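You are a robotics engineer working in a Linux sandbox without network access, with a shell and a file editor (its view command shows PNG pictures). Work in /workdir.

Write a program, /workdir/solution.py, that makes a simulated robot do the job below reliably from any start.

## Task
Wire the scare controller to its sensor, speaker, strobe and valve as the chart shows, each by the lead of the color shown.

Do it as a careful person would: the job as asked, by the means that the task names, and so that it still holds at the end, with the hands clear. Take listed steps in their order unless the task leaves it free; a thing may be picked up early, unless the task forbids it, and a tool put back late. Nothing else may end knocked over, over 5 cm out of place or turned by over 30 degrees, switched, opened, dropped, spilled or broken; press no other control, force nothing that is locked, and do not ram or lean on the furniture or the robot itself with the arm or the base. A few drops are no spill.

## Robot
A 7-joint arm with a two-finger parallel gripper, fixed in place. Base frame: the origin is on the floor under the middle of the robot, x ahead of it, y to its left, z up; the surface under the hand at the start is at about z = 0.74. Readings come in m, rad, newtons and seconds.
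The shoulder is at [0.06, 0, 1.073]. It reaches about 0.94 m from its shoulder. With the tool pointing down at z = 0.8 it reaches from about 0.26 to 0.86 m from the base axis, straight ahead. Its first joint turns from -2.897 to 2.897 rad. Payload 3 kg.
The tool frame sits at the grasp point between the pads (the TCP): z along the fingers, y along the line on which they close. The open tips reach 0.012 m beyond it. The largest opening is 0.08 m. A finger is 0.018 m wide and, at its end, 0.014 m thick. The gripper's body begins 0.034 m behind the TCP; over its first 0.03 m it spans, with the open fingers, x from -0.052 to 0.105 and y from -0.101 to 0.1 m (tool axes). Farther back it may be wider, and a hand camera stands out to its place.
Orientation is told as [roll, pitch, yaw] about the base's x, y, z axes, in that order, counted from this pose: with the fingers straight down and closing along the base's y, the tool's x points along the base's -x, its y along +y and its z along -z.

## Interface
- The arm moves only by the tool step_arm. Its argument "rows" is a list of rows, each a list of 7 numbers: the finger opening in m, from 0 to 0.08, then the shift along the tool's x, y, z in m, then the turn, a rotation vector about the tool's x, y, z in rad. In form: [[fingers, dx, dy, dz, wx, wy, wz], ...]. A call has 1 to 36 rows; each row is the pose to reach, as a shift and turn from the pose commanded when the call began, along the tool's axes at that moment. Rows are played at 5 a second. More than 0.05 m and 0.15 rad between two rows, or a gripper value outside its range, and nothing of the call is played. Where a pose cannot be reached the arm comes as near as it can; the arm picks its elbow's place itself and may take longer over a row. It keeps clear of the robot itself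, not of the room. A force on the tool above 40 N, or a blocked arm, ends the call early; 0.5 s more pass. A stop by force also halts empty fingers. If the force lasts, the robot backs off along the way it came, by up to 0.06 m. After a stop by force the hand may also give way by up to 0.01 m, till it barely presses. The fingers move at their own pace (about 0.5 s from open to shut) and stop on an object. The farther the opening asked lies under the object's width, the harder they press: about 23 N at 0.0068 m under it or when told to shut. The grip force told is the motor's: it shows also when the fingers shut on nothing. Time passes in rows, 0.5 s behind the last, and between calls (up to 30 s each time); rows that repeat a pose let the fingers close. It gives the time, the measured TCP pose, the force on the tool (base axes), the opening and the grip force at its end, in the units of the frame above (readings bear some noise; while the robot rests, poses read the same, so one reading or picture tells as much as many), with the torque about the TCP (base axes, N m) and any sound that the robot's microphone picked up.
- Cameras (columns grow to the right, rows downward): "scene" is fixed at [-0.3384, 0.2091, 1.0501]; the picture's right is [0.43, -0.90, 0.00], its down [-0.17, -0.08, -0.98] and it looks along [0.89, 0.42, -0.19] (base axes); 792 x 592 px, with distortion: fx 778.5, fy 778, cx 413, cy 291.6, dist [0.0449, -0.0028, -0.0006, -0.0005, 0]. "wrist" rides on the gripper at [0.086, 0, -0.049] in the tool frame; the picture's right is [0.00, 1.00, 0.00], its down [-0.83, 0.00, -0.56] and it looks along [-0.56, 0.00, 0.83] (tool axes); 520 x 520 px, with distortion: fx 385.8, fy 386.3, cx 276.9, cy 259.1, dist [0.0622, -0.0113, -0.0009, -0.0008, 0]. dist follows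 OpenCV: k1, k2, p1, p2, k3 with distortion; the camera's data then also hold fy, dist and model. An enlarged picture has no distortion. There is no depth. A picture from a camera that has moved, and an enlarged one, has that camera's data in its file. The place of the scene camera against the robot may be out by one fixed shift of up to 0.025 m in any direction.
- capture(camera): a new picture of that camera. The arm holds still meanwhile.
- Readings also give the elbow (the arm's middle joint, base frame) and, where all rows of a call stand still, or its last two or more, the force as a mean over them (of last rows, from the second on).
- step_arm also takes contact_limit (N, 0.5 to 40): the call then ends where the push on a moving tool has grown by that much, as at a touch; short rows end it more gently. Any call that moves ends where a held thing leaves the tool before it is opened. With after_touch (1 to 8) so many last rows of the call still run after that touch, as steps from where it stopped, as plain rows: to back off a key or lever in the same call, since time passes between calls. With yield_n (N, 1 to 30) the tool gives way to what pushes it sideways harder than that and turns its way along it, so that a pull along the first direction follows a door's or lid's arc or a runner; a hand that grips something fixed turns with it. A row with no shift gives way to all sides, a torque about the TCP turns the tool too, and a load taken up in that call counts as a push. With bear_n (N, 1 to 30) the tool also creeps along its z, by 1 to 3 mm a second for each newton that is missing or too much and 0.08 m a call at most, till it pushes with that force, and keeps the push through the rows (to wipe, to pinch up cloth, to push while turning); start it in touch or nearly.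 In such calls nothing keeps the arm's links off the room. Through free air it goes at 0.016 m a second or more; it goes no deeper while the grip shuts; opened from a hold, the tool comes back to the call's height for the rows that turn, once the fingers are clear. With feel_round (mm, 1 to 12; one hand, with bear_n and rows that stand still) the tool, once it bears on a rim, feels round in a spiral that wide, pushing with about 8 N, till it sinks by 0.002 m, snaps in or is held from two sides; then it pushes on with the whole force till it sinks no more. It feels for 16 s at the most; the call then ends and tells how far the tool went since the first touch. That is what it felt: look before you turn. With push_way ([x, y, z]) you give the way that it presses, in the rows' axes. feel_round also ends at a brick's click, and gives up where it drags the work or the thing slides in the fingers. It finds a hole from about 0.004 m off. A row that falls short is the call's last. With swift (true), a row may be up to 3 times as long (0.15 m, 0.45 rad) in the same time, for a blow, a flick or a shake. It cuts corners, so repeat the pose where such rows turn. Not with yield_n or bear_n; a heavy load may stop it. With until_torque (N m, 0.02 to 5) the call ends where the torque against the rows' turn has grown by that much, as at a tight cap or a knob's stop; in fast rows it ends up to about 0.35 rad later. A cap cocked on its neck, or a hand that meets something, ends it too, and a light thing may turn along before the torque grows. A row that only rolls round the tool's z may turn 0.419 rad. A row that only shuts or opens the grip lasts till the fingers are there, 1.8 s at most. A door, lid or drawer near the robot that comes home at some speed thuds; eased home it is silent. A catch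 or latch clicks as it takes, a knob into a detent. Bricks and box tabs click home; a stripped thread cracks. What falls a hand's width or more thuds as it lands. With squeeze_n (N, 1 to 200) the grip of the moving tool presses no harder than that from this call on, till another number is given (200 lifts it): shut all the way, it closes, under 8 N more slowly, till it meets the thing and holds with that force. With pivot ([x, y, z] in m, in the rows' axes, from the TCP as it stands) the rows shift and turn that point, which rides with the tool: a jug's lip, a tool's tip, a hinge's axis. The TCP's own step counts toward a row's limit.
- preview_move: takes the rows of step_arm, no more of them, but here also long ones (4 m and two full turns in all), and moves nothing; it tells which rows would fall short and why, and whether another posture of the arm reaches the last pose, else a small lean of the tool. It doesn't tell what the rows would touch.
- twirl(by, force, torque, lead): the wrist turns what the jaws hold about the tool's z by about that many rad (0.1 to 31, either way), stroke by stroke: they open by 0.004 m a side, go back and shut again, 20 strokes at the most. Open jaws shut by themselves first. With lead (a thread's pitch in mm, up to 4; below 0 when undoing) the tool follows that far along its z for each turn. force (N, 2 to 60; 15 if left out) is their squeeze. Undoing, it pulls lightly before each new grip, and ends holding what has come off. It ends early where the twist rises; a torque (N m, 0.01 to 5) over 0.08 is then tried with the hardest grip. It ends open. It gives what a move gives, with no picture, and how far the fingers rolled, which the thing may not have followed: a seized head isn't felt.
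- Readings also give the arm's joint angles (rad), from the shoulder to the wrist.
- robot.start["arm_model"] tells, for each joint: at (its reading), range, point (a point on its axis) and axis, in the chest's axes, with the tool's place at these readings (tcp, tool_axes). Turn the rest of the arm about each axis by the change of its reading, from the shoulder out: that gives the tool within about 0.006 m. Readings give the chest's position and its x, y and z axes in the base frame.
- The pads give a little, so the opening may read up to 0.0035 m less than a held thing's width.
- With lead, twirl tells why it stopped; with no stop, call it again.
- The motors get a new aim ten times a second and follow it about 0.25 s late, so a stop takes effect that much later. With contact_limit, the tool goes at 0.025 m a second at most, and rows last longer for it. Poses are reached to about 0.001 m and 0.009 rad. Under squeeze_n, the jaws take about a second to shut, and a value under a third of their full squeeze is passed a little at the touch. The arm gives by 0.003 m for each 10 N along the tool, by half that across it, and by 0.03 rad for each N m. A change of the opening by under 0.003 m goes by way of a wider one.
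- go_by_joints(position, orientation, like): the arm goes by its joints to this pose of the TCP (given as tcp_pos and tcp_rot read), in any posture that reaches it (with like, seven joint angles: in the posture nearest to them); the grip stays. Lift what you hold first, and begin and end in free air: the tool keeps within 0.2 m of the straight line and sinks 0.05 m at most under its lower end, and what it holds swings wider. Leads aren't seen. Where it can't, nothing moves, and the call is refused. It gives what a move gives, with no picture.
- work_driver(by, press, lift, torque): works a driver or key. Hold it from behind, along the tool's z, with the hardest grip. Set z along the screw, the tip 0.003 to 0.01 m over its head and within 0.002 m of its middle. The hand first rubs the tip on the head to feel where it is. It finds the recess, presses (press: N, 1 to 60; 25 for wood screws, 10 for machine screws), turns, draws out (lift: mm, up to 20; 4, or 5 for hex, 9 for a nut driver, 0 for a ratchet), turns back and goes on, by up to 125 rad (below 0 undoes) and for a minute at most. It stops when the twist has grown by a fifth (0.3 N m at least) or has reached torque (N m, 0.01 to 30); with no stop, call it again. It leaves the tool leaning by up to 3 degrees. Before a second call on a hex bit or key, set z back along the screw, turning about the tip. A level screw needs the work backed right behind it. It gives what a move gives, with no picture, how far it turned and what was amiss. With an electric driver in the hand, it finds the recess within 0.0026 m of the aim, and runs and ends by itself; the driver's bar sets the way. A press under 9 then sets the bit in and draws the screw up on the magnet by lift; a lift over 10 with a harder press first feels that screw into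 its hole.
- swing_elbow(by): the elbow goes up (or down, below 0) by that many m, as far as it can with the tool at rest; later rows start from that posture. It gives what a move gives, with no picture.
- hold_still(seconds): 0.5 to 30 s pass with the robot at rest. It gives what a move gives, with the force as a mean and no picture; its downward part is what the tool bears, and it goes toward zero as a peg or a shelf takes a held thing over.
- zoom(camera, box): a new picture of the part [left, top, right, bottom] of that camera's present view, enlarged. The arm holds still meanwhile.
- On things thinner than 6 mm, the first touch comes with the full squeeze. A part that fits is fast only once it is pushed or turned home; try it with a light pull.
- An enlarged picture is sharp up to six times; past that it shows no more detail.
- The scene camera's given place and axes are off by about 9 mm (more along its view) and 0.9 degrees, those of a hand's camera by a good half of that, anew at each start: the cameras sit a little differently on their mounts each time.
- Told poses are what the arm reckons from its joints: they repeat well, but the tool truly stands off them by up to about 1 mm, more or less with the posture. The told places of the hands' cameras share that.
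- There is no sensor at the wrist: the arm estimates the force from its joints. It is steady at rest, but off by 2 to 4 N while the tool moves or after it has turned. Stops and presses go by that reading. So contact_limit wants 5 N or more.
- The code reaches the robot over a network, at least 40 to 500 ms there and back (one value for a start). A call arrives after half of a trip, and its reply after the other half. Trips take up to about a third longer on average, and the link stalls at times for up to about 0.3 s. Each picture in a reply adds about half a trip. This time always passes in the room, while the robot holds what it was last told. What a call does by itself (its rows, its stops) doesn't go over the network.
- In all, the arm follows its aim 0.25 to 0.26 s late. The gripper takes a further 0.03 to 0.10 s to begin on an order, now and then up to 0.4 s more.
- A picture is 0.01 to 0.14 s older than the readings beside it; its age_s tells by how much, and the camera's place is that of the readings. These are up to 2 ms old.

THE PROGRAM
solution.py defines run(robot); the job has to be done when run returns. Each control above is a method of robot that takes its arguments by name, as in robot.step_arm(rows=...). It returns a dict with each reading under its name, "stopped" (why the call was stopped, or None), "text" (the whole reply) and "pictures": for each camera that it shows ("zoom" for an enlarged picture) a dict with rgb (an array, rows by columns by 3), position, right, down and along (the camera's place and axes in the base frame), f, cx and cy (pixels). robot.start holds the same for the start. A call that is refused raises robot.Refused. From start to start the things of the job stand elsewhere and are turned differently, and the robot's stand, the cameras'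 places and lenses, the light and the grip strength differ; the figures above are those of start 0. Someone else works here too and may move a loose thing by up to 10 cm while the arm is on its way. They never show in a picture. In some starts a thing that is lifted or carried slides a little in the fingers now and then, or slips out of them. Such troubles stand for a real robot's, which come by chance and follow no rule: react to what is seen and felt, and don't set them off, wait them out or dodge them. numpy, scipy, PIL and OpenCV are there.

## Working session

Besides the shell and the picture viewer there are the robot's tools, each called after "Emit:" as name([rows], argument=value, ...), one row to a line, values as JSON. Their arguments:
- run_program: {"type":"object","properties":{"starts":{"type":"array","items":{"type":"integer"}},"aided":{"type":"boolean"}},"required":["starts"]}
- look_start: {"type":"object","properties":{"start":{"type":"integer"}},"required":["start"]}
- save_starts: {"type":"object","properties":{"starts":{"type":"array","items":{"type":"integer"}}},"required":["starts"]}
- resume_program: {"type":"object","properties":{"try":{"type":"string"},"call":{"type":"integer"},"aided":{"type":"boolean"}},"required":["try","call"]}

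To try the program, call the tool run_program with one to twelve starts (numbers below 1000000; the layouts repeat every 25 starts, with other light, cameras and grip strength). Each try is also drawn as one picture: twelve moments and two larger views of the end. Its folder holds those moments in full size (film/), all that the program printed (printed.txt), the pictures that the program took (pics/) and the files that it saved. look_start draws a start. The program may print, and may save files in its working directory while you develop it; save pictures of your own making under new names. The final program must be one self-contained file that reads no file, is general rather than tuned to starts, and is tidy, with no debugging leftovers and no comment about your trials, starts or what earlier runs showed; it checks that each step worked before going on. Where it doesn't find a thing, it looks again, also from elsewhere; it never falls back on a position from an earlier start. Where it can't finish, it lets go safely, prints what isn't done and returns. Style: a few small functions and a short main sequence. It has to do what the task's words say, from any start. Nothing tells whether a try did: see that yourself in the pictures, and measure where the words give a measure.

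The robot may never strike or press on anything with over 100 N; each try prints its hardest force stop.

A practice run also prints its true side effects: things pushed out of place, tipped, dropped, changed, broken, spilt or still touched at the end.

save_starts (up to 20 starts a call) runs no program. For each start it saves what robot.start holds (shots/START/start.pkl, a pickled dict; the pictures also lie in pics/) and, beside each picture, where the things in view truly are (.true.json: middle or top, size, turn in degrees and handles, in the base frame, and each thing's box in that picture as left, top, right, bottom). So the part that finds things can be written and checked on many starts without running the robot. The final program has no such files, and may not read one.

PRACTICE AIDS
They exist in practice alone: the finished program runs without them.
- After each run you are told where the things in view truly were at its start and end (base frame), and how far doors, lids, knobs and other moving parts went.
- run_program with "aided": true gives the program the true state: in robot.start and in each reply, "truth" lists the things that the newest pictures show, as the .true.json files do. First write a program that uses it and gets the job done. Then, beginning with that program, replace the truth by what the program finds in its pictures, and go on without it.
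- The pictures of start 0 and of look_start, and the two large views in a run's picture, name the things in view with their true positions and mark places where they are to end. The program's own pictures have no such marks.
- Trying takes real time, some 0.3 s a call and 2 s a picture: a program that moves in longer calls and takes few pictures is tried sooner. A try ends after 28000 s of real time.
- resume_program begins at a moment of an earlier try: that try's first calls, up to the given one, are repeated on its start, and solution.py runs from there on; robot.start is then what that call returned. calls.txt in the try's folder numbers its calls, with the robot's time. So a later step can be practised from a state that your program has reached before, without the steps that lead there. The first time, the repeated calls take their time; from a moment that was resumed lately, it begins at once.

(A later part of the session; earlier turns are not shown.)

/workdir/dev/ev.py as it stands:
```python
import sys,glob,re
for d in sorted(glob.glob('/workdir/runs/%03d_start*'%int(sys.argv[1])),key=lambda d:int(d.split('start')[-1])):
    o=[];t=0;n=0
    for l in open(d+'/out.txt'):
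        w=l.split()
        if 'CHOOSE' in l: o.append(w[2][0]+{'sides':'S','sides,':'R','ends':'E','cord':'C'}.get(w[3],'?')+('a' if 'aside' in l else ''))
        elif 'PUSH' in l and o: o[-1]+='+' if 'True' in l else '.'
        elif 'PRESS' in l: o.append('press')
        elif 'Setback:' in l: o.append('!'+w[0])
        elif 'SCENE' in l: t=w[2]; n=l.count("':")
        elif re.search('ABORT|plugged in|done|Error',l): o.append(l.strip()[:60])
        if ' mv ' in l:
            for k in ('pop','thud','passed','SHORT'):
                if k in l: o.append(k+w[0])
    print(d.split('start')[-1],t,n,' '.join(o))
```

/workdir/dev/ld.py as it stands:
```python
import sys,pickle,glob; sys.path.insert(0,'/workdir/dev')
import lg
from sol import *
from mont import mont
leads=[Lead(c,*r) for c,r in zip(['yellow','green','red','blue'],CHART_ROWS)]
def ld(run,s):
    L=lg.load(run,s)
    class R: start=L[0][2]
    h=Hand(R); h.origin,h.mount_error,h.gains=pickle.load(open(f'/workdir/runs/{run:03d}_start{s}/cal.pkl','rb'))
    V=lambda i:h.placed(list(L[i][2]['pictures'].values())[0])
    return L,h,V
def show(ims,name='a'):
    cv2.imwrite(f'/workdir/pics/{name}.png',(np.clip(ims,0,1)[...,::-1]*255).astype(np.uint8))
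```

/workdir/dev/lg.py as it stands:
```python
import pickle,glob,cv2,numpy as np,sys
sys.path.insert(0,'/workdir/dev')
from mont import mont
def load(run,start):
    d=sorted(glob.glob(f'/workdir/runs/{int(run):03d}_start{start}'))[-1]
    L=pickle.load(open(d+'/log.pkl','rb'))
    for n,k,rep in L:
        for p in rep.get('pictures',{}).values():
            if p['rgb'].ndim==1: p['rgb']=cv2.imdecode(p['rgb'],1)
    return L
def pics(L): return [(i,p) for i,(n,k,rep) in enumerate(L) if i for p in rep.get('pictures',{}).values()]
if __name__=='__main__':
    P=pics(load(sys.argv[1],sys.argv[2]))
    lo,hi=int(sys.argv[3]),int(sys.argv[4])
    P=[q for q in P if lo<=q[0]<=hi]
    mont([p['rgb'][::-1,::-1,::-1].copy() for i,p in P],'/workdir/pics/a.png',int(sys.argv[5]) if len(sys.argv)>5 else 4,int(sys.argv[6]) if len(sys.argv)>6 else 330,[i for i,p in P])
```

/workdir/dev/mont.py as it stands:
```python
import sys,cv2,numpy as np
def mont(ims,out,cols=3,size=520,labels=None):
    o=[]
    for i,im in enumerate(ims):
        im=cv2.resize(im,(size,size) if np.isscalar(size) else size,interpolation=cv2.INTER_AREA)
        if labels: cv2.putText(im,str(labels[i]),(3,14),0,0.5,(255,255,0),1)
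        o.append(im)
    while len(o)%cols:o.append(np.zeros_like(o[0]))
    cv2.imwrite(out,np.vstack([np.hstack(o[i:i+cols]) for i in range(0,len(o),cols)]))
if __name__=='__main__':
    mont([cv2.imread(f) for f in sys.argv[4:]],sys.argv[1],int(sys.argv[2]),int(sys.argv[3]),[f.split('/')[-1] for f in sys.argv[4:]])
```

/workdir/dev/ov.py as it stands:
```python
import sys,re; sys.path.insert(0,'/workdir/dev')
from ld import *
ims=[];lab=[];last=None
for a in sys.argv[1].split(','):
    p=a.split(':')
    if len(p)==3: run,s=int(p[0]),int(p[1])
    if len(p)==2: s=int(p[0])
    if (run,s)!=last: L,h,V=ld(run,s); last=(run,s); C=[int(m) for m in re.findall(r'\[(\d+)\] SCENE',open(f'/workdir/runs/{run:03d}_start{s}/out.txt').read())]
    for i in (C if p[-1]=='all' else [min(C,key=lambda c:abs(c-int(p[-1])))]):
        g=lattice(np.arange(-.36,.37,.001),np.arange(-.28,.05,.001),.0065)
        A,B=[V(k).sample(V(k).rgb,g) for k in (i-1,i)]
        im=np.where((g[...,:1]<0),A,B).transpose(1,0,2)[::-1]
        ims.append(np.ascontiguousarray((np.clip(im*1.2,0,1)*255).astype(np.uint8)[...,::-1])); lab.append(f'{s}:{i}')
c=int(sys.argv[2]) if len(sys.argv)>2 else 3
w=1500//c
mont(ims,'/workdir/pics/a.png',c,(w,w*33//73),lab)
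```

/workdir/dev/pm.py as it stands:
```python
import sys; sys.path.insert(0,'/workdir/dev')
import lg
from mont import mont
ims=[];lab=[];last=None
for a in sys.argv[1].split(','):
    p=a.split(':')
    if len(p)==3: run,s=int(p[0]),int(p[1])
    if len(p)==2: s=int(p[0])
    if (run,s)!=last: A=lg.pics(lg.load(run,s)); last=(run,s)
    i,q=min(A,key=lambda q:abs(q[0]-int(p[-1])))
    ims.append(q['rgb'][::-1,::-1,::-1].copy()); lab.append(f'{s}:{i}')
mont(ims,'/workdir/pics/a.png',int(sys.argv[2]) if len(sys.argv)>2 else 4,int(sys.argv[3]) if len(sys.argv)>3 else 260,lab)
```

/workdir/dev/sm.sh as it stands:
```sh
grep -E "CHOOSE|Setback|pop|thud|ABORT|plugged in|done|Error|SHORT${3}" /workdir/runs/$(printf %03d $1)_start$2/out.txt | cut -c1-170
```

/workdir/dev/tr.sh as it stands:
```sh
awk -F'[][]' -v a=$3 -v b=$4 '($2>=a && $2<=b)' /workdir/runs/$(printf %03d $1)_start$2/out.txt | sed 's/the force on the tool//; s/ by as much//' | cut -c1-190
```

Emit:
run_program(starts=[46,41,42,45,28,38,26,37,24,35,34,27])

```text
start 46: the program ran to its end; ended at 712 s after 374 calls; force stops 0; side effects: none; picture: runs/018_start46/film.png
truly, at the start (base frame, m): yellow lead middle [0.184, 0.509, 0.743]; yellow plug middle [0.004, 0.529, 0.746], turned 1.0 degrees; yellow plug middle [0.364, 0.489, 0.746], turned -8.0 degrees; green lead middle [0.222, 0.624, 0.743]; green plug middle [0.039, 0.619, 0.746], turned 10.0 degrees; green plug middle [0.405, 0.629, 0.746], turned 20.0 degrees; red lead middle [0.356, 0.545, 0.743]; red plug middle [0.175, 0.547, 0.746], turned -4.0 degrees; red plug middle [0.537, 0.543, 0.746], turned -20.0 degrees; blue lead middle [0.272, 0.495, 0.744]; blue plug middle [0.097, 0.532, 0.746], turned 21.0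 degrees; blue plug middle [0.447, 0.461, 0.746], turned -71.0 degrees; scrap tray middle [-0.105, 0.57, 0.752], turned 0.0 degrees
truly, at the end (base frame, m): yellow lead middle [0.111, 0.54, 0.759]; yellow plug middle [0.02, 0.629, 0.776], turned 162.0 degrees; yellow plug middle [0.205, 0.628, 0.776], turned 21.0 degrees; green lead middle [0.333, 0.539, 0.758]; green plug middle [0.245, 0.629, 0.776], turned 178.0 degrees; green plug middle [0.415, 0.629, 0.776], turned -23.0 degrees; red lead middle [0.197, 0.538, 0.763]; red plug middle [0.115, 0.626, 0.777], turned -112.0 degrees; red plug middle [0.285, 0.627, 0.776], turned 48.0 degrees; blue lead middle [0.421, 0.54, 0.76]; blue plug middle [0.325, 0.627, 0.776], turned 148.0 degrees; blue plug middle [0.51, 0.627, 0.776], turned -14.0 degrees; wiring chart middle [0.356, 0.87, 0.873], turned 8.0 degrees

start 41: the program ran to its end; ended at 595 s after 338 calls; force stops 0; side effects: none; picture: runs/018_start41/film.png
truly, at the start (base frame, m): yellow lead middle [0.274, 0.395, 0.743]; yellow plug middle [0.091, 0.383, 0.746], turned -19.0 degrees; yellow plug middle [0.456, 0.407, 0.746], turned 12.0 degrees; green lead middle [0.232, 0.521, 0.743]; green plug middle [0.05, 0.511, 0.746], turned 13.0 degrees; green plug middle [0.415, 0.537, 0.746], turned 29.0 degrees; red lead middle [0.444, 0.489, 0.744]; red plug middle [0.271, 0.537, 0.747], turned -23.0 degrees; red plug middle [0.623, 0.464, 0.746], turned -58.0 degrees; blue lead middle [0.327, 0.505, 0.743]; blue plug middle [0.152, 0.461, 0.746], turned 35.0 degrees; blue plug middle [0.503, 0.548, 0.746], turned 15.0 degrees; scrap tray middle [-0.055, 0.52, 0.752], turned 0.0 degrees; knurled bezel middle [-0.17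, 0.445, 0.753], turned 90.0 degrees
truly, at the end (base frame, m): yellow lead middle [0.16, 0.491, 0.761]; yellow plug middle [0.07, 0.579, 0.776], turned 105.0 degrees; green lead middle [0.383, 0.49, 0.757]; green plug middle [0.295, 0.579, 0.776], turned 96.0 degrees; green plug middle [0.465, 0.579, 0.776], turned -34.0 degrees; red lead middle [0.248, 0.489, 0.759]; red plug middle [0.165, 0.577, 0.776], turned 22.0 degrees; red plug middle [0.335, 0.577, 0.776], turned -137.0 degrees; blue lead middle [0.47, 0.491, 0.76]; blue plug middle [0.375, 0.577, 0.776], turned 112.0 degrees; blue plug middle [0.56, 0.577, 0.776], turned -69.0 degrees; wiring chart middle [0.386, 0.848, 0.873], turned 20.0 degrees

start 42: the program ran to its end; ended at 597 s after 315 calls; force stops 0; side effects: none; picture: runs/018_start42/film.png
truly, at the start (base frame, m): yellow lead middle [0.184, 0.579, 0.743]; yellow plug middle [0.002, 0.562, 0.746], turned -18.0 degrees; yellow plug middle [0.366, 0.597, 0.746], turned 12.0 degrees; green lead middle [0.293, 0.621, 0.743]; green plug middle [0.11, 0.61, 0.746], turned 12.0 degrees; green plug middle [0.475, 0.631, 0.746], turned 21.0 degrees; red lead middle [0.27, 0.459, 0.743]; red plug middle [0.09, 0.452, 0.746], turned -1.0 degrees; red plug middle [0.451, 0.466, 0.746], turned -17.0 degrees; blue lead middle [0.218, 0.527, 0.743]; blue plug middle [0.037, 0.528, 0.746], turned 17.0 degrees; blue plug middle [0.399, 0.526, 0.746], turned 3.0 degrees; scrap tray middle [-0.105, 0.57, 0.752], turned 0.0 degrees
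truly, at the end (base frame, m): yellow lead middle [0.109, 0.54, 0.761]; yellow plug middle [0.02, 0.629, 0.776], turned 163.0 degrees; yellow plug middle [0.205, 0.629, 0.776], turned -12.0 degrees; green lead middle [0.331, 0.539, 0.758]; green plug middle [0.245, 0.629, 0.776], turned 139.0 degrees; green plug middle [0.415, 0.629, 0.776], turned -11.0 degrees; red lead middle [0.197, 0.539, 0.759]; red plug middle [0.115, 0.627, 0.776], turned 165.0 degrees; red plug middle [0.285, 0.627, 0.776], turned 18.0 degrees; blue lead middle [0.42, 0.54, 0.761]; blue plug middle [0.325, 0.627, 0.776], turned 171.0 degrees; blue plug middle [0.51, 0.627, 0.776], turned -27.0 degrees; wiring chart middle [0.248, 0.93, 0.873], turned -21.0 degrees

start 45: the program ran to its end; ended at 605 s after 327 calls; force stops 0; side effects: none; picture: runs/018_start45/film.png
truly, at the start (base frame, m): yellow lead middle [0.196, 0.482, 0.743]; yellow plug middle [0.014, 0.486, 0.746], turned -32.0 degrees; yellow plug middle [0.379, 0.496, 0.746], turned 22.0 degrees; green lead middle [0.339, 0.546, 0.743]; green plug middle [0.156, 0.546, 0.746], turned 9.0 degrees; green plug middle [0.522, 0.546, 0.746], turned 18.0 degrees; red lead middle [0.274, 0.452, 0.743]; red plug middle [0.094, 0.438, 0.746], turned 4.0 degrees; red plug middle [0.454, 0.465, 0.746], turned -15.0 degrees; blue lead middle [0.308, 0.602, 0.743]; blue plug middle [0.128, 0.594, 0.746], turned 20.0 degrees; blue plug middle [0.489, 0.61, 0.746], turned 6.0 degrees
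truly, at the end (base frame, m): yellow lead middle [0.11, 0.541, 0.761]; yellow plug middle [0.02, 0.629, 0.776], turned 61.0 degrees; yellow plug middle [0.205, 0.629, 0.776], turned -11.0 degrees; green lead middle [0.333, 0.539, 0.758]; green plug middle [0.245, 0.629, 0.776], turned 86.0 degrees; green plug middle [0.415, 0.629, 0.776], turned -137.0 degrees; red lead middle [0.197, 0.539, 0.759]; red plug middle [0.115, 0.627, 0.776], turned 67.0 degrees; red plug middle [0.285, 0.627, 0.776], turned -82.0 degrees; blue lead middle [0.42, 0.541, 0.758]; blue plug middle [0.325, 0.627, 0.776], turned 74.0 degrees; blue plug middle [0.51, 0.627, 0.776], turned -64.0 degrees; wiring chart middle [0.253, 0.935, 0.873], turned -9.0 degrees

start 28: the program ran to its end; ended at 822 s after 400 calls; force stops 0; side effects: none; picture: runs/018_start28/film.png
truly, at the start (base frame, m): yellow lead middle [0.414, 0.456, 0.743]; yellow plug middle [0.232, 0.432, 0.746], turned -15.0 degrees; yellow plug middle [0.595, 0.48, 0.746], turned 15.0 degrees; green lead middle [0.439, 0.568, 0.743]; green plug middle [0.257, 0.565, 0.747], turned 6.0 degrees; green plug middle [0.621, 0.565, 0.746], turned 13.0 degrees; red lead middle [0.381, 0.392, 0.743]; red plug middle [0.201, 0.374, 0.746], turned 3.0 degrees; red plug middle [0.56, 0.41, 0.746], turned -14.0 degrees; blue lead middle [0.312, 0.571, 0.744]; blue plug middle [0.132, 0.568, 0.746], turned 98.0 degrees; blue plug middle [0.492, 0.58, 0.747], turned 7.0 degrees
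truly, at the end (base frame, m): yellow lead middle [0.21, 0.491, 0.759]; yellow plug middle [0.12, 0.579, 0.776], turned -180.0 degrees; yellow plug middle [0.305, 0.579, 0.776], turned -24.0 degrees; green lead middle [0.435, 0.538, 0.756]; green plug middle [0.345, 0.579, 0.776], turned 18.0 degrees; green plug middle [0.515, 0.579, 0.776], turned -11.0 degrees; red lead middle [0.297, 0.488, 0.759]; red plug middle [0.215, 0.577, 0.776], turned -153.0 degrees; red plug middle [0.385, 0.577, 0.776], turned -80.0 degrees; blue lead middle [0.514, 0.491, 0.76]; blue plug middle [0.425, 0.577, 0.776], turned 104.0 degrees; blue plug middle [0.61, 0.577, 0.776], turned -89.0 degrees; wiring chart middle [0.483, 0.877, 0.873], turned -7.0 degrees

start 38: the program ran to its end; ended at 512 s after 294 calls; force stops 0; side effects: none; picture: runs/018_start38/film.png
truly, at the start (base frame, m): yellow lead middle [0.236, 0.513, 0.743]; yellow plug middle [0.055, 0.486, 0.746], turned -14.0 degrees; yellow plug middle [0.417, 0.54, 0.746], turned 16.0 degrees; green lead middle [0.36, 0.628, 0.743]; green plug middle [0.177, 0.638, 0.746], turned 13.0 degrees; green plug middle [0.543, 0.623, 0.746], turned 8.0 degrees; red lead middle [0.332, 0.463, 0.743]; red plug middle [0.151, 0.461, 0.746], turned -2.0 degrees; red plug middle [0.513, 0.465, 0.746], turned -19.0 degrees; blue lead middle [0.253, 0.654, 0.743]; blue plug middle [0.072, 0.663, 0.746], turned 21.0 degrees; blue plug middle [0.432, 0.633, 0.746], turned 36.0 degrees
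truly, at the end (base frame, m): yellow lead middle [0.159, 0.591, 0.759]; yellow plug middle [0.07, 0.679, 0.776], turned 139.0 degrees; yellow plug middle [0.255, 0.679, 0.776], turned 101.0 degrees; green lead middle [0.382, 0.589, 0.758]; green plug middle [0.295, 0.679, 0.776], turned 137.0 degrees; green plug middle [0.465, 0.679, 0.776], turned -60.0 degrees; red lead middle [0.246, 0.588, 0.76]; red plug middle [0.165, 0.677, 0.776], turned 59.0 degrees; red plug middle [0.335, 0.677, 0.776], turned 13.0 degrees; blue lead middle [0.47, 0.591, 0.758]; blue plug middle [0.375, 0.677, 0.776], turned 123.0 degrees; blue plug middle [0.56, 0.677, 0.776], turned -85.0 degrees; wiring chart middle [0.273, 0.927, 0.873], turned -3.0 degrees

start 26: the program ran to its end; ended at 745 s after 414 calls; force stops 0; side effects: none; picture: runs/018_start26/film.png
truly, at the start (base frame, m): yellow lead middle [0.185, 0.417, 0.743]; yellow plug middle [0.002, 0.403, 0.746], turned -18.0 degrees; yellow plug middle [0.367, 0.432, 0.746], turned 12.0 degrees; green lead middle [0.447, 0.573, 0.743]; green plug middle [0.264, 0.574, 0.746], turned 8.0 degrees; green plug middle [0.63, 0.572, 0.746], turned 18.0 degrees; red lead middle [0.416, 0.419, 0.743]; red plug middle [0.239, 0.383, 0.746], turned 8.0 degrees; red plug middle [0.594, 0.455, 0.746], turned -8.0 degrees; blue lead middle [0.282, 0.497, 0.743]; blue plug middle [0.103, 0.524, 0.746], turned 8.0 degrees; blue plug middle [0.461, 0.469, 0.746], turned -5.0 degrees; knurled bezel middle [-0.17, 0.445, 0.753], turned 90.0 degrees; scrap tray middle [-0.055, 0.52, 0.752], turned 0.0 degrees
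truly, at the end (base frame, m): yellow lead middle [0.159, 0.491, 0.759]; yellow plug middle [0.07, 0.579, 0.776], turned 107.0 degrees; yellow plug middle [0.255, 0.579, 0.776], turned -54.0 degrees; green lead middle [0.383, 0.489, 0.758]; green plug middle [0.295, 0.579, 0.776], turned 139.0 degrees; green plug middle [0.465, 0.579, 0.776], turned -71.0 degrees; red lead middle [0.268, 0.53, 0.754]; red plug middle [0.336, 0.577, 0.776], turned 169.0 degrees; red plug middle [0.165, 0.577, 0.776], turned -92.0 degrees; blue lead middle [0.439, 0.547, 0.757]; blue plug middle [0.375, 0.577, 0.776], turned 87.0 degrees; blue plug middle [0.56, 0.577, 0.776], turned -8.0 degrees; wiring chart middle [0.334, 0.863, 0.873], turned -1.0 degrees

start 37: the program ran to its end; ended at 623 s after 346 calls; force stops 1, the hardest at 40 N; side effects: sb blue lead a on the floor; sb blue lead b on the floor; picture: runs/018_start37/film.png
truly, at the start (base frame, m): yellow lead middle [0.141, 0.42, 0.743]; yellow plug middle [-0.042, 0.408, 0.746], turned -19.0 degrees; yellow plug middle [0.323, 0.432, 0.746], turned 11.0 degrees; green lead middle [0.31, 0.5, 0.743]; green plug middle [0.127, 0.516, 0.746], turned 5.0 degrees; green plug middle [0.492, 0.485, 0.746], turned 19.0 degrees; red lead middle [0.211, 0.386, 0.743]; red plug middle [0.03, 0.394, 0.746], turned -6.0 degrees; red plug middle [0.391, 0.377, 0.746], turned -22.0 degrees; blue lead middle [0.235, 0.473, 0.743]; blue plug middle [0.054, 0.467, 0.746], turned 22.0 degrees; blue plug middle [0.415, 0.479, 0.746], turned -2.0 degrees; scrap tray middle [-0.155, 0.52, 0.752], turned 0.0 degrees
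truly, at the end (base frame, m): yellow lead middle [0.06, 0.491, 0.758]; yellow plug middle [-0.03, 0.579, 0.776], turned 79.0 degrees; yellow plug middle [0.155, 0.579, 0.776], turned -83.0 degrees; green lead middle [0.283, 0.49, 0.757]; green plug middle [0.195, 0.579, 0.776], turned 117.0 degrees; green plug middle [0.365, 0.579, 0.776], turned -62.0 degrees; red lead middle [0.148, 0.488, 0.759]; red plug middle [0.065, 0.577, 0.776], turned 81.0 degrees; red plug middle [0.235, 0.577, 0.776], turned -122.0 degrees; blue lead middle [-0.187, 0.317, 0.003]; blue plug middle [-0.348, 0.399, 0.006], turned 138.0 degrees

start 24: the program ran to its end; ended at 587 s after 329 calls; force stops 0; side effects: none; picture: runs/018_start24/film.png
truly, at the start (base frame, m): yellow lead middle [0.219, 0.456, 0.743]; yellow plug middle [0.036, 0.456, 0.746], turned -23.0 degrees; yellow plug middle [0.402, 0.457, 0.746], turned 8.0 degrees; green lead middle [0.241, 0.592, 0.745]; green plug middle [0.063, 0.632, 0.746], turned 0.0 degrees; green plug middle [0.42, 0.577, 0.746], turned -16.0 degrees; red lead middle [0.169, 0.55, 0.743]; red plug middle [-0.009, 0.518, 0.746], turned 12.0 degrees; red plug middle [0.347, 0.581, 0.746], turned 176.0 degrees; blue lead middle [0.315, 0.624, 0.743]; blue plug middle [0.141, 0.581, 0.746], turned -165.0 degrees; blue plug middle [0.494, 0.627, 0.746], turned 116.0 degrees
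truly, at the end (base frame, m): yellow lead middle [0.11, 0.542, 0.758]; yellow plug middle [0.02, 0.629, 0.776], turned 118.0 degrees; yellow plug middle [0.205, 0.629, 0.776], turned 4.0 degrees; green lead middle [0.334, 0.539, 0.76]; green plug middle [0.245, 0.629, 0.776], turned 18.0 degrees; green plug middle [0.415, 0.629, 0.776], turned -29.0 degrees; red lead middle [0.196, 0.539, 0.758]; red plug middle [0.115, 0.627, 0.776], turned 70.0 degrees; red plug middle [0.285, 0.627, 0.776], turned -117.0 degrees; blue lead middle [0.42, 0.541, 0.757]; blue plug middle [0.325, 0.627, 0.776], turned 94.0 degrees; blue plug middle [0.51, 0.627, 0.776], turned -70.0 degrees; wiring chart middle [0.237, 0.929, 0.873], turned -7.0 degrees

start 35: the program ran to its end; ended at 531 s after 267 calls; force stops 0; side effects: none; picture: runs/018_start35/film.png
truly, at the start (base frame, m): yellow lead middle [0.144, 0.515, 0.743]; yellow plug middle [-0.038, 0.524, 0.746], turned -110.0 degrees; yellow plug middle [0.326, 0.497, 0.747], turned -7.0 degrees; green lead middle [0.261, 0.622, 0.744]; green plug middle [0.081, 0.655, 0.747], turned -18.0 degrees; green plug middle [0.443, 0.608, 0.746], turned 153.0 degrees; red lead middle [0.269, 0.506, 0.743]; red plug middle [0.089, 0.498, 0.746], turned 1.0 degrees; red plug middle [0.45, 0.514, 0.746], turned -25.0 degrees; blue lead middle [0.189, 0.64, 0.743]; blue plug middle [0.013, 0.598, 0.746], turned 174.0 degrees; blue plug middle [0.365, 0.679, 0.746], turned -136.0 degrees
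truly, at the end (base frame, m): yellow lead middle [0.11, 0.591, 0.759]; yellow plug middle [0.02, 0.679, 0.776], turned 77.0 degrees; yellow plug middle [0.205, 0.679, 0.776], turned 127.0 degrees; green lead middle [0.334, 0.589, 0.759]; green plug middle [0.245, 0.679, 0.776], turned 149.0 degrees; green plug middle [0.415, 0.679, 0.776], turned -95.0 degrees; red lead middle [0.197, 0.588, 0.76]; red plug middle [0.115, 0.677, 0.776], turned -97.0 degrees; red plug middle [0.285, 0.677, 0.776], turned -90.0 degrees; blue lead middle [0.419, 0.591, 0.759]; blue plug middle [0.325, 0.677, 0.776], turned 12.0 degrees; blue plug middle [0.51, 0.677, 0.776], turned -76.0 degrees; wiring chart middle [0.343, 0.916, 0.873], turned 2.0 degrees

start 34: the program ran to its end; ended at 586 s after 320 calls; force stops 1, the hardest at 40 N; side effects: none; picture: runs/018_start34/film.png
truly, at the start (base frame, m): yellow lead middle [0.262, 0.535, 0.743]; yellow plug middle [0.083, 0.517, 0.746], turned 5.0 degrees; yellow plug middle [0.44, 0.554, 0.746], turned 17.0 degrees; green lead middle [0.181, 0.635, 0.743]; green plug middle [-0.002, 0.629, 0.746], turned 11.0 degrees; green plug middle [0.364, 0.641, 0.746], turned 20.0 degrees; red lead middle [0.149, 0.528, 0.744]; red plug middle [-0.031, 0.525, 0.746], turned 89.0 degrees; red plug middle [0.33, 0.533, 0.751], turned -87.0 degrees; blue lead middle [0.277, 0.553, 0.744]; blue plug middle [0.101, 0.593, 0.746], turned -113.0 degrees; blue plug middle [0.452, 0.514, 0.746], turned -13.0 degrees
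truly, at the end (base frame, m): yellow lead middle [0.086, 0.605, 0.758]; yellow plug middle [-0.03, 0.679, 0.776], turned 175.0 degrees; yellow plug middle [0.155, 0.679, 0.776], turned -100.0 degrees; green lead middle [0.283, 0.589, 0.759]; green plug middle [0.195, 0.679, 0.776], turned 158.0 degrees; green plug middle [0.365, 0.679, 0.776], turned -53.0 degrees; red lead middle [0.164, 0.603, 0.758]; red plug middle [0.065, 0.677, 0.776], turned 0.0 degrees; red plug middle [0.235, 0.677, 0.776], turned 1.0 degrees; blue lead middle [0.346, 0.605, 0.756]; blue plug middle [0.275, 0.677, 0.776], turned -102.0 degrees; blue plug middle [0.46, 0.677, 0.776], turned -59.0 degrees; wiring chart middle [0.273, 0.93, 0.873], turned 1.0 degrees

start 27: the program ran to its end; ended at 578 s after 290 calls; force stops 0; side effects: none; picture: runs/018_start27/film.png
truly, at the start (base frame, m): yellow lead middle [0.273, 0.468, 0.743]; yellow plug middle [0.091, 0.45, 0.746], turned -31.0 degrees; yellow plug middle [0.455, 0.463, 0.746], turned 34.0 degrees; green lead middle [0.367, 0.537, 0.744]; green plug middle [0.19, 0.577, 0.746], turned -69.0 degrees; green plug middle [0.53, 0.459, 0.747], turned -34.0 degrees; red lead middle [0.45, 0.507, 0.743]; red plug middle [0.271, 0.492, 0.746], turned 33.0 degrees; red plug middle [0.63, 0.513, 0.746], turned -1.0 degrees; blue lead middle [0.28, 0.606, 0.743]; blue plug middle [0.1, 0.586, 0.746], turned 23.0 degrees; blue plug middle [0.459, 0.626, 0.746], turned 10.0 degrees
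truly, at the end (base frame, m): yellow lead middle [0.209, 0.542, 0.758]; yellow plug middle [0.12, 0.629, 0.776], turned 140.0 degrees; yellow plug middle [0.305, 0.629, 0.776], turned -85.0 degrees; green lead middle [0.433, 0.539, 0.759]; green plug middle [0.345, 0.629, 0.776], turned 133.0 degrees; green plug middle [0.515, 0.629, 0.776], turned -119.0 degrees; red lead middle [0.297, 0.538, 0.76]; red plug middle [0.215, 0.627, 0.775], turned 97.0 degrees; red plug middle [0.385, 0.627, 0.776], turned 5.0 degrees; blue lead middle [0.52, 0.541, 0.758]; blue plug middle [0.425, 0.627, 0.776], turned 115.0 degrees; blue plug middle [0.61, 0.627, 0.776], turned -51.0 degrees; wiring chart middle [0.467, 0.909, 0.873], turned 4.0 degrees
```

```bash
cd /workdir/dev && python3 ev.py 18
```

```text
24 t=573 8 gEa gEa rSa rSa ![81] rSa ![90] rEa bE bE bS+ bS+ yS+ yS+ rS+ rS+ gS+ gS+ [329] All four leads are plugged in.
26 t=732 8 ySa bSa bSa gEa gSa rS+ rC rC rS+ bE bR bS+ bE bS+ yS+ yS+ gS...+ gS+ [414] All four leads are plugged in.
27 t=560 8 gEa rSa rSa bE bE bS+ bS+ gS+ gS+ yS+ yS+ rS+ rS+ [290] All four leads are plugged in.
28 t=803 8 ySa ySa gEa gEa bE gSa bS+ bS+ gS+ gC pop[196] gS+ bE bC bS+ bS+ yS+ yS+ rS+ rS+ [400] All four leads are plugged in.
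34 t=570 8 gEa gEa ![50] gSa rSa bEa yS passed[116]+ yS+ rS+ rS+ bS+ bS+ gS+ gS+ press. [320] All four leads are plugged in.
35 t=513 8 gEa gEa bE bE bS+ bS+ gS+ gS+ yS+ yS+ rS+ rS+ [267] All four leads are plugged in.
37 t=622 6 ySa bSa bSa gE gS+ gS+ yS+ yS+ rS+ rE passed[205] thud[206] rS+ ![250] ![262] ![274] ![286] ![298] ![310] ![322] ![334] [346] ABORT
38 t=499 8 ySa gEa gSa bE bE bS+ bS+ gS+ gS+ yS+ yS+ rS+ rS+ [294] All four leads are plugged in.
41 t=580 8 rSa rEa bSa bEa gE gE gS+ gS+ bS+ bS+ rS+ rS+ yS+ yS+ press. [338] All four leads are plugged in.
42 t=580 8 bSa bSa yEa ySa gE gE gS+ gS+ rS+ rS+ yS+ yS+ bS+ bS+ [315] All four leads are plugged in.
45 t=590 8 ySa ySa gEa gSa bE bE bS+ bS+ gS+ gS+ rS+ rE rS+ yS+ yS+ [327] All four leads are plugged in.
46 t=695 8 bSa ySa ySa rEa rSa gE gE gS+ gS+ yS+ yS+ rS.+ rS+ bS+ bS+ [374] All four leads are plugged in.
```

```bash
cd /workdir/dev; sh tr.sh 18 37 194 216 | cut -c1-170; sh tr.sh 18 34 110 122;  python3 ov.py 18:37:all 4; cp ../pics/a.png ../pics/b.png; python3 pm.py 18:37:199,201,203 3 380
```

```text
[194]    mv [-149.1  -16.    60.1] yaw 90  F [-0.2, 1.2, -0.4] w 0.022  
[195]    mv [-148.2  -16.2  110.4] yaw 90  F [0.2, 1.4, -1.0] w 0.022  
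[196]    mv [ -10.7 -251.3  477.8] yaw 90  F [-1.8, 0.1, 1.4] w 0.08  
[199] SCENE t=381 r(117,-202,-10) b(105,-218,0) b(-255,-217,-170) {'AUDIO': 0, 'SENSOR': 0, 'SPEAKER': 0, 'STROBE': 0, 'TRIG': 0}
[199] CHOOSE red ends [ 119. -198.   22.] yaw -116 cost 0.86 room [2, 1, 1, 1]
[200]    mv [ 118.7 -197.7  109.7] yaw -116  F [-3.3, 1.5, 1.4] w 0.04  
[201]   fit red [ 117.  -207.6    6. ] hd -15 d [ 1.  -5.5 -0.5] [-8.5  2.6 -5.1]
[202]    mv [ 119.8 -207.5   48.6] yaw -121  F [-0.9, 1.1, 0.7] w 0.04  
[203]    mv [ 119.3 -202.8   38.8] yaw -121  F [-2.1, -1.4, 0.1] w 0.04  
[204]    mv [ 120.  -203.4   22. ] yaw -122  F [0.3, 0.3, 1.6] w 0.04  
[205]    mv [ 119.7 -203.4   23.3] yaw -122 row 1:  passed its limit at  F [-0.5, -0.2, 0.3] w 0.0271  
[206]    mv [ 119.9 -203.    60.2] yaw -122  F [1.1, 1.4, -1.6] w 0.0246 thud, thud 
[207]    mv [  51.1 -175.4   59.7] yaw -107  F [2.1, -1.4, 0.3] w 0.0246  
[208]    mv [  51.5 -179.2   50. ] yaw -106  F [1.1, -0.4, 1.4] w 0.0246  
[209]    mv [  51.5 -175.4   38.8] yaw -107  F [-1.2, 1.8, -2.1] w 0.0246  
[210]    mv [  52.2 -175.4   23.4] yaw -107 row 12:  changed  F [2.3, -2.6, 1.6] w 0.0246  
[211]    mv [  52.2 -175.4   24.6] yaw -107  F [2.3, -3.3, 0.1] w 0.0246  
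[212]    mv [  52.3 -175.3   24.6] yaw -107  F [2.1, -3.2, 0.8] w 0.0347  
[213]    mv [  52.2 -175.5   36.4] yaw -107  F [1.7, 0.3, -1.1] w 0.0347  
[214]    mv [  51.6 -175.7  109.9] yaw -107  F [1.3, -1.5, 0.2] w 0.0347  
[215]    mv [  -9.  -250.8  478.6] yaw 90  F [1.1, -2.5, 0.5] w 0.08  
[110] SCENE t=200 y(227,-135,0) y(-132,-175,180) g(175,-215,0) g(-188,-230,180) r(-269,-161,180) r(90,-207,-10) b(125,-180,10) b(-235,-199,170) {}
[110] CHOOSE yellow sides [-127. -175.   16.] yaw 180 cost -1.31 SENSOR [2, 1, 2, 1]
[111]    mv [-126.8 -173.7  110. ] yaw -180  F [0.5, -1.0, -1.1] w 0.0241  
[112]   fit yellow [-132.7 -175.2    5.5] hd 177 d [ 0.7  0.2 -1. ] [-0.7  1.6 -2.6]
[113]    mv [-127.2 -180.    42.1] yaw 177  F [0.8, -0.8, -0.7] w 0.0241  
[114]    mv [-128.5 -175.3   31.8] yaw 177  F [-0.8, -0.1, -0.7] w 0.0241  
[115]    mv [-127.1 -174.8   15.4] yaw 177  F [0.2, 0.6, 1.3] w 0.0241  
[116]    mv [-126.6 -174.3   19.2] yaw 177 row 2:  passed its limit at  F [-0.3, -0.9, 3.7] w 0.012  
[117]    mv [-111.6 -174.4   80.1] yaw 177  F [0.9, -0.2, 0.1] w 0.0122  
[118]    mv [-245.8  -81.5   79.9] yaw 90  F [0.5, 0.5, 1.1] w 0.0122  
[119]    mv [-244.6  -51.1   47.8] yaw 90  F [1.0, 1.1, 1.7] w 0.0122  
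[120]   fit yellow [-245.1  -37.6   34.5] hd 90 d [ 7.3  0.4 -0.6] [ 0.7 -1.5  0.3]
[121]    mv [-244.2  -46.2   50.3] yaw 90  F [-0.5, -0.1, -0.5] w 0.0122  
[122]    mv [-245.2  -46.2   49.2] yaw 90  F [0.2, -0.3, -0.6] w 0.0122  
```

View /workdir/pics/a.png

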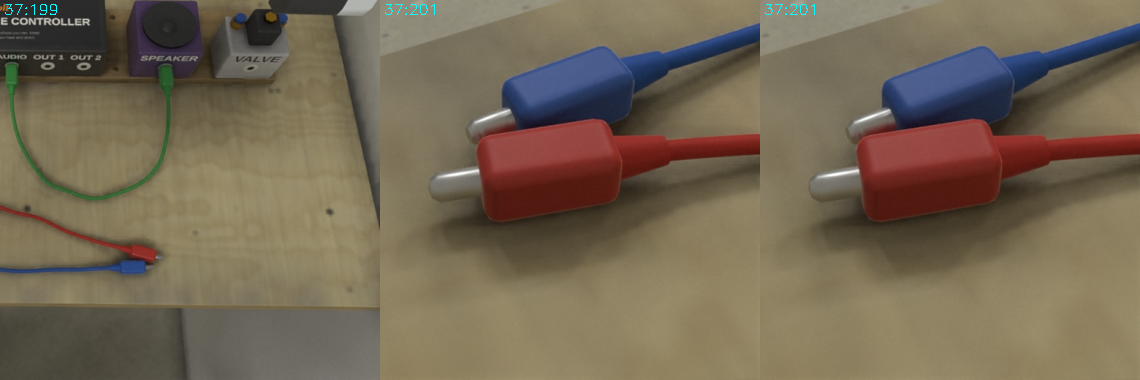

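```bash
cd /workdir/dev && grep GAPS ../runs/018_start{34,41,46}/out.txt | cut -c15-; sh tr.sh 18 24 79 81|cut -c1-150; sh tr.sh 18 24 88 90|cut -c1-150;  sh tr.sh 18 34 42 50|cut -c1-150; sh sm.sh 18 26 '|fit green|PUSH' | tail -22 | head -14; sh tr.sh 18 46 255 285 | grep -E "fit|PUSH|CHOOSE"; python3 ov.py 18:26:all 5
```

```text
art34/out.txt:[292] GAPS {'SENSOR': 0.0, 'STROBE': 0.1, 'TRIG': 0.0, 'AUDIO': -0.2, 'OUT 1': 0.4, 'OUT 2': 1.5, 'SPEAKER': 0.2, 'VALVE': 0.9}
art34/out.txt:[320] GAPS {'SENSOR': -0.1, 'STROBE': -0.1, 'TRIG': 0.1, 'AUDIO': 0.1, 'OUT 1': 0.3, 'OUT 2': 0.1, 'SPEAKER': 0.3, 'VALVE': 0.4}
art41/out.txt:[310] GAPS {'SENSOR': 0.3, 'STROBE': 0.2, 'TRIG': -0.1, 'AUDIO': -0.2, 'OUT 1': 0.3, 'OUT 2': 1.6, 'SPEAKER': 0.3, 'VALVE': 0.2}
art41/out.txt:[338] GAPS {'SENSOR': 0.4, 'STROBE': 0.2, 'TRIG': 0.4, 'AUDIO': 0.2, 'OUT 1': 0.2, 'OUT 2': 0.4, 'SPEAKER': 0.9, 'VALVE': 0.0}
art46/out.txt:[374] GAPS {'SENSOR': -0.4, 'STROBE': -0.1, 'TRIG': 0.9, 'AUDIO': -0.2, 'OUT 1': 0.0, 'OUT 2': 0.1, 'SPEAKER': -0.1, 'VALVE': 0.2}
[79] SCENE t=132 y(135,-183,0) y(-228,-184,180) g(210,-216,0) g(-151,-218,-170) r(-271,-219,180) r(48,-70,40) b(-109,-82,-160) b(237,-12,-10) {}
[79] CHOOSE red sides [ 44. -73.  16.] yaw 52 cost -3.56 aside [2, 1, 1, 1]
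[80]    mv [ 43.8 -75.6 108.7] yaw 53  F [-4.3, -2.3, -2.7] w 0.0236  
[81]   fit red [ 48.8 -70.2   5.9] hd 36 d [ 0.4 -0.7 -0.6] [ 1.4  2.3 -3.8]
[81] Setback: the hand has no room at the red plug
[88] SCENE t=147 y(135,-183,0) y(-228,-184,180) g(209,-216,0) g(-151,-218,-170) r(-271,-219,180) r(48,-70,40) b(-109,-82,-160) b(237,-12,-10) {}
[88] CHOOSE red sides [ 44. -73.  16.] yaw 52 cost -3.56 aside [2, 1, 1, 1]
[89]    mv [ 44.  -71.8 110. ] yaw 52  F [-4.2, -2.5, -2.1] w 0.0236  
[90]   fit red [ 48.8 -70.4   5.8] hd 36 d [ 0.3 -0.8 -0.7] [ 1.3  2.9 -3.8]
[90] Setback: the hand has no room at the red plug
[44] SCENE t=64 y(225,-134,0) y(-130,-172,180) g(194,-221,-10) g(-131,-76,160) r(117,-154,10) r(-247,-164,180) b(239,-176,-10) b(-114,-96,170) {}
[44] CHOOSE green ends [-130.  -81.   22.] yaw 98 cost -1.39 aside [3, 1, 3, 3]
[45]    mv [-130.   -82.   109.9] yaw 98  F [0.6, 1.0, -0.2] w 0.0401  
[46]   fit green [-131.4  -76.2    5.6] hd 159 d [ 0.3  0.3 -0.9] [-11.6   1.5  -1.2]
[47]    mv [-131.1  -85.5   48. ] yaw 96  F [0.7, 0.8, 0.3] w 0.0401  
[48]    mv [-130.4  -80.8   38.6] yaw 96  F [0.2, -0.5, -1.0] w 0.0401  
[49]    mv [-131.4  -80.8   22.7] yaw 96  F [-0.6, 0.4, 1.2] w 0.0401  
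[50]    mv [-130.2  -79.9   27.1] yaw 96  F [1.7, -0.3, 9.8] w 0.0  
[50] Setback: the green plug isn't held by its ends
[265] CHOOSE blue ends [-49. -80.  22.] yaw 110 cost -2.52 room [1, 1, 2, 2]
[284] CHOOSE blue sides [  29. -159.   16.] yaw -140 cost -0.55 OUT 2 [1, 1, 1, 2]
[297] PUSH True [0.2 1.2 0.1]
[304] CHOOSE yellow sides [-222. -186.   16.] yaw 170 cost -1.32 SENSOR [1, 1, 1, 1]
[318] PUSH True [-0.6  1.7 -0.2]
[325] CHOOSE yellow sides [  11. -209.   16.] yaw -10 cost -0.27 TRIG [1, 1, 1, 1]
[338] PUSH True [-0.2  1.3 -0.2]
[345] CHOOSE green sides [ 208. -219.   16.] yaw 10 cost -1.09 SPEAKER [1, 1, 2, 1]
[347]   fit green [ 214.  -218.6    5.1] hd 11 d [ 0.9 -0.7 -1.4] [-0.  -0.1  0.8]
[355]   fit green [150.4 -44.4  34.1] hd 90 d [ 0.2 -0.7 -1.1] [-0.1  7.5  0.2]
[358] PUSH False [  1.1 -11.9  -0.4]
[360]   fit green [150.3 -34.2  36. ] hd 90 d [0.8 0.2 1. ] [ 0.  -6.9 -0.2]
[362] PUSH False [ -0.1 -11.4  -0.1]
[364]   fit green [149.5 -34.4  38.2] hd 90 d [-0.3  0.   0.2] [-0.2 -0.1  0.3]
[261]   fit yellow [-60.7 -48.8  35.4] hd 90 d [-3.8  0.7 -0.8] [-1.  -1.5 -0.5]
[263] PUSH True [-0.2  3.  -0.8]
[277] CHOOSE red sides [-211. -217.   16.] yaw 180 cost -1.12 STROBE [1, 1, 1, 2]
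[279]   fit red [-215.3 -220.1    5.2] hd 177 d [-0.7  3.1 -1.3] [-1.2  8.1 -3.2]
```

View /workdir/pics/a.png

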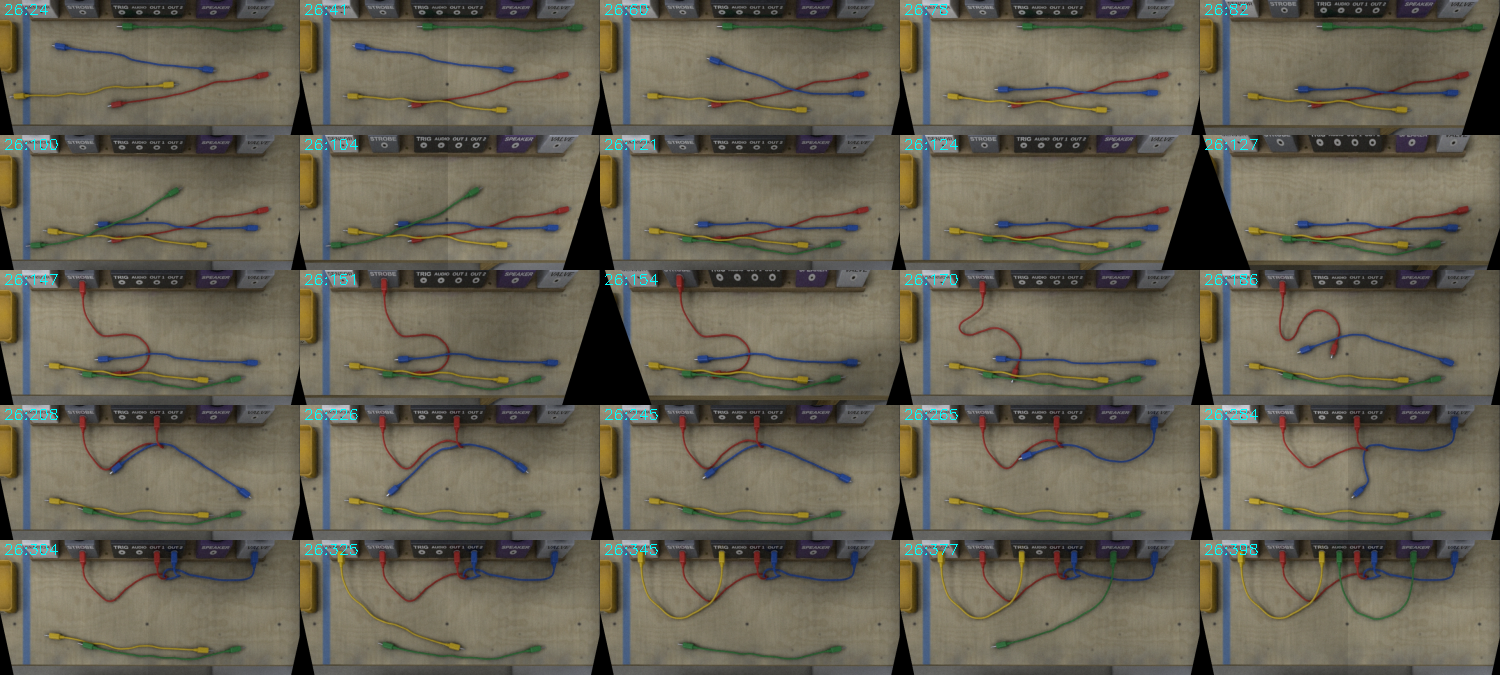

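```bash
cd /workdir && wc dev/sol.py
```

```text
  910  5384 43449 dev/sol.py
```

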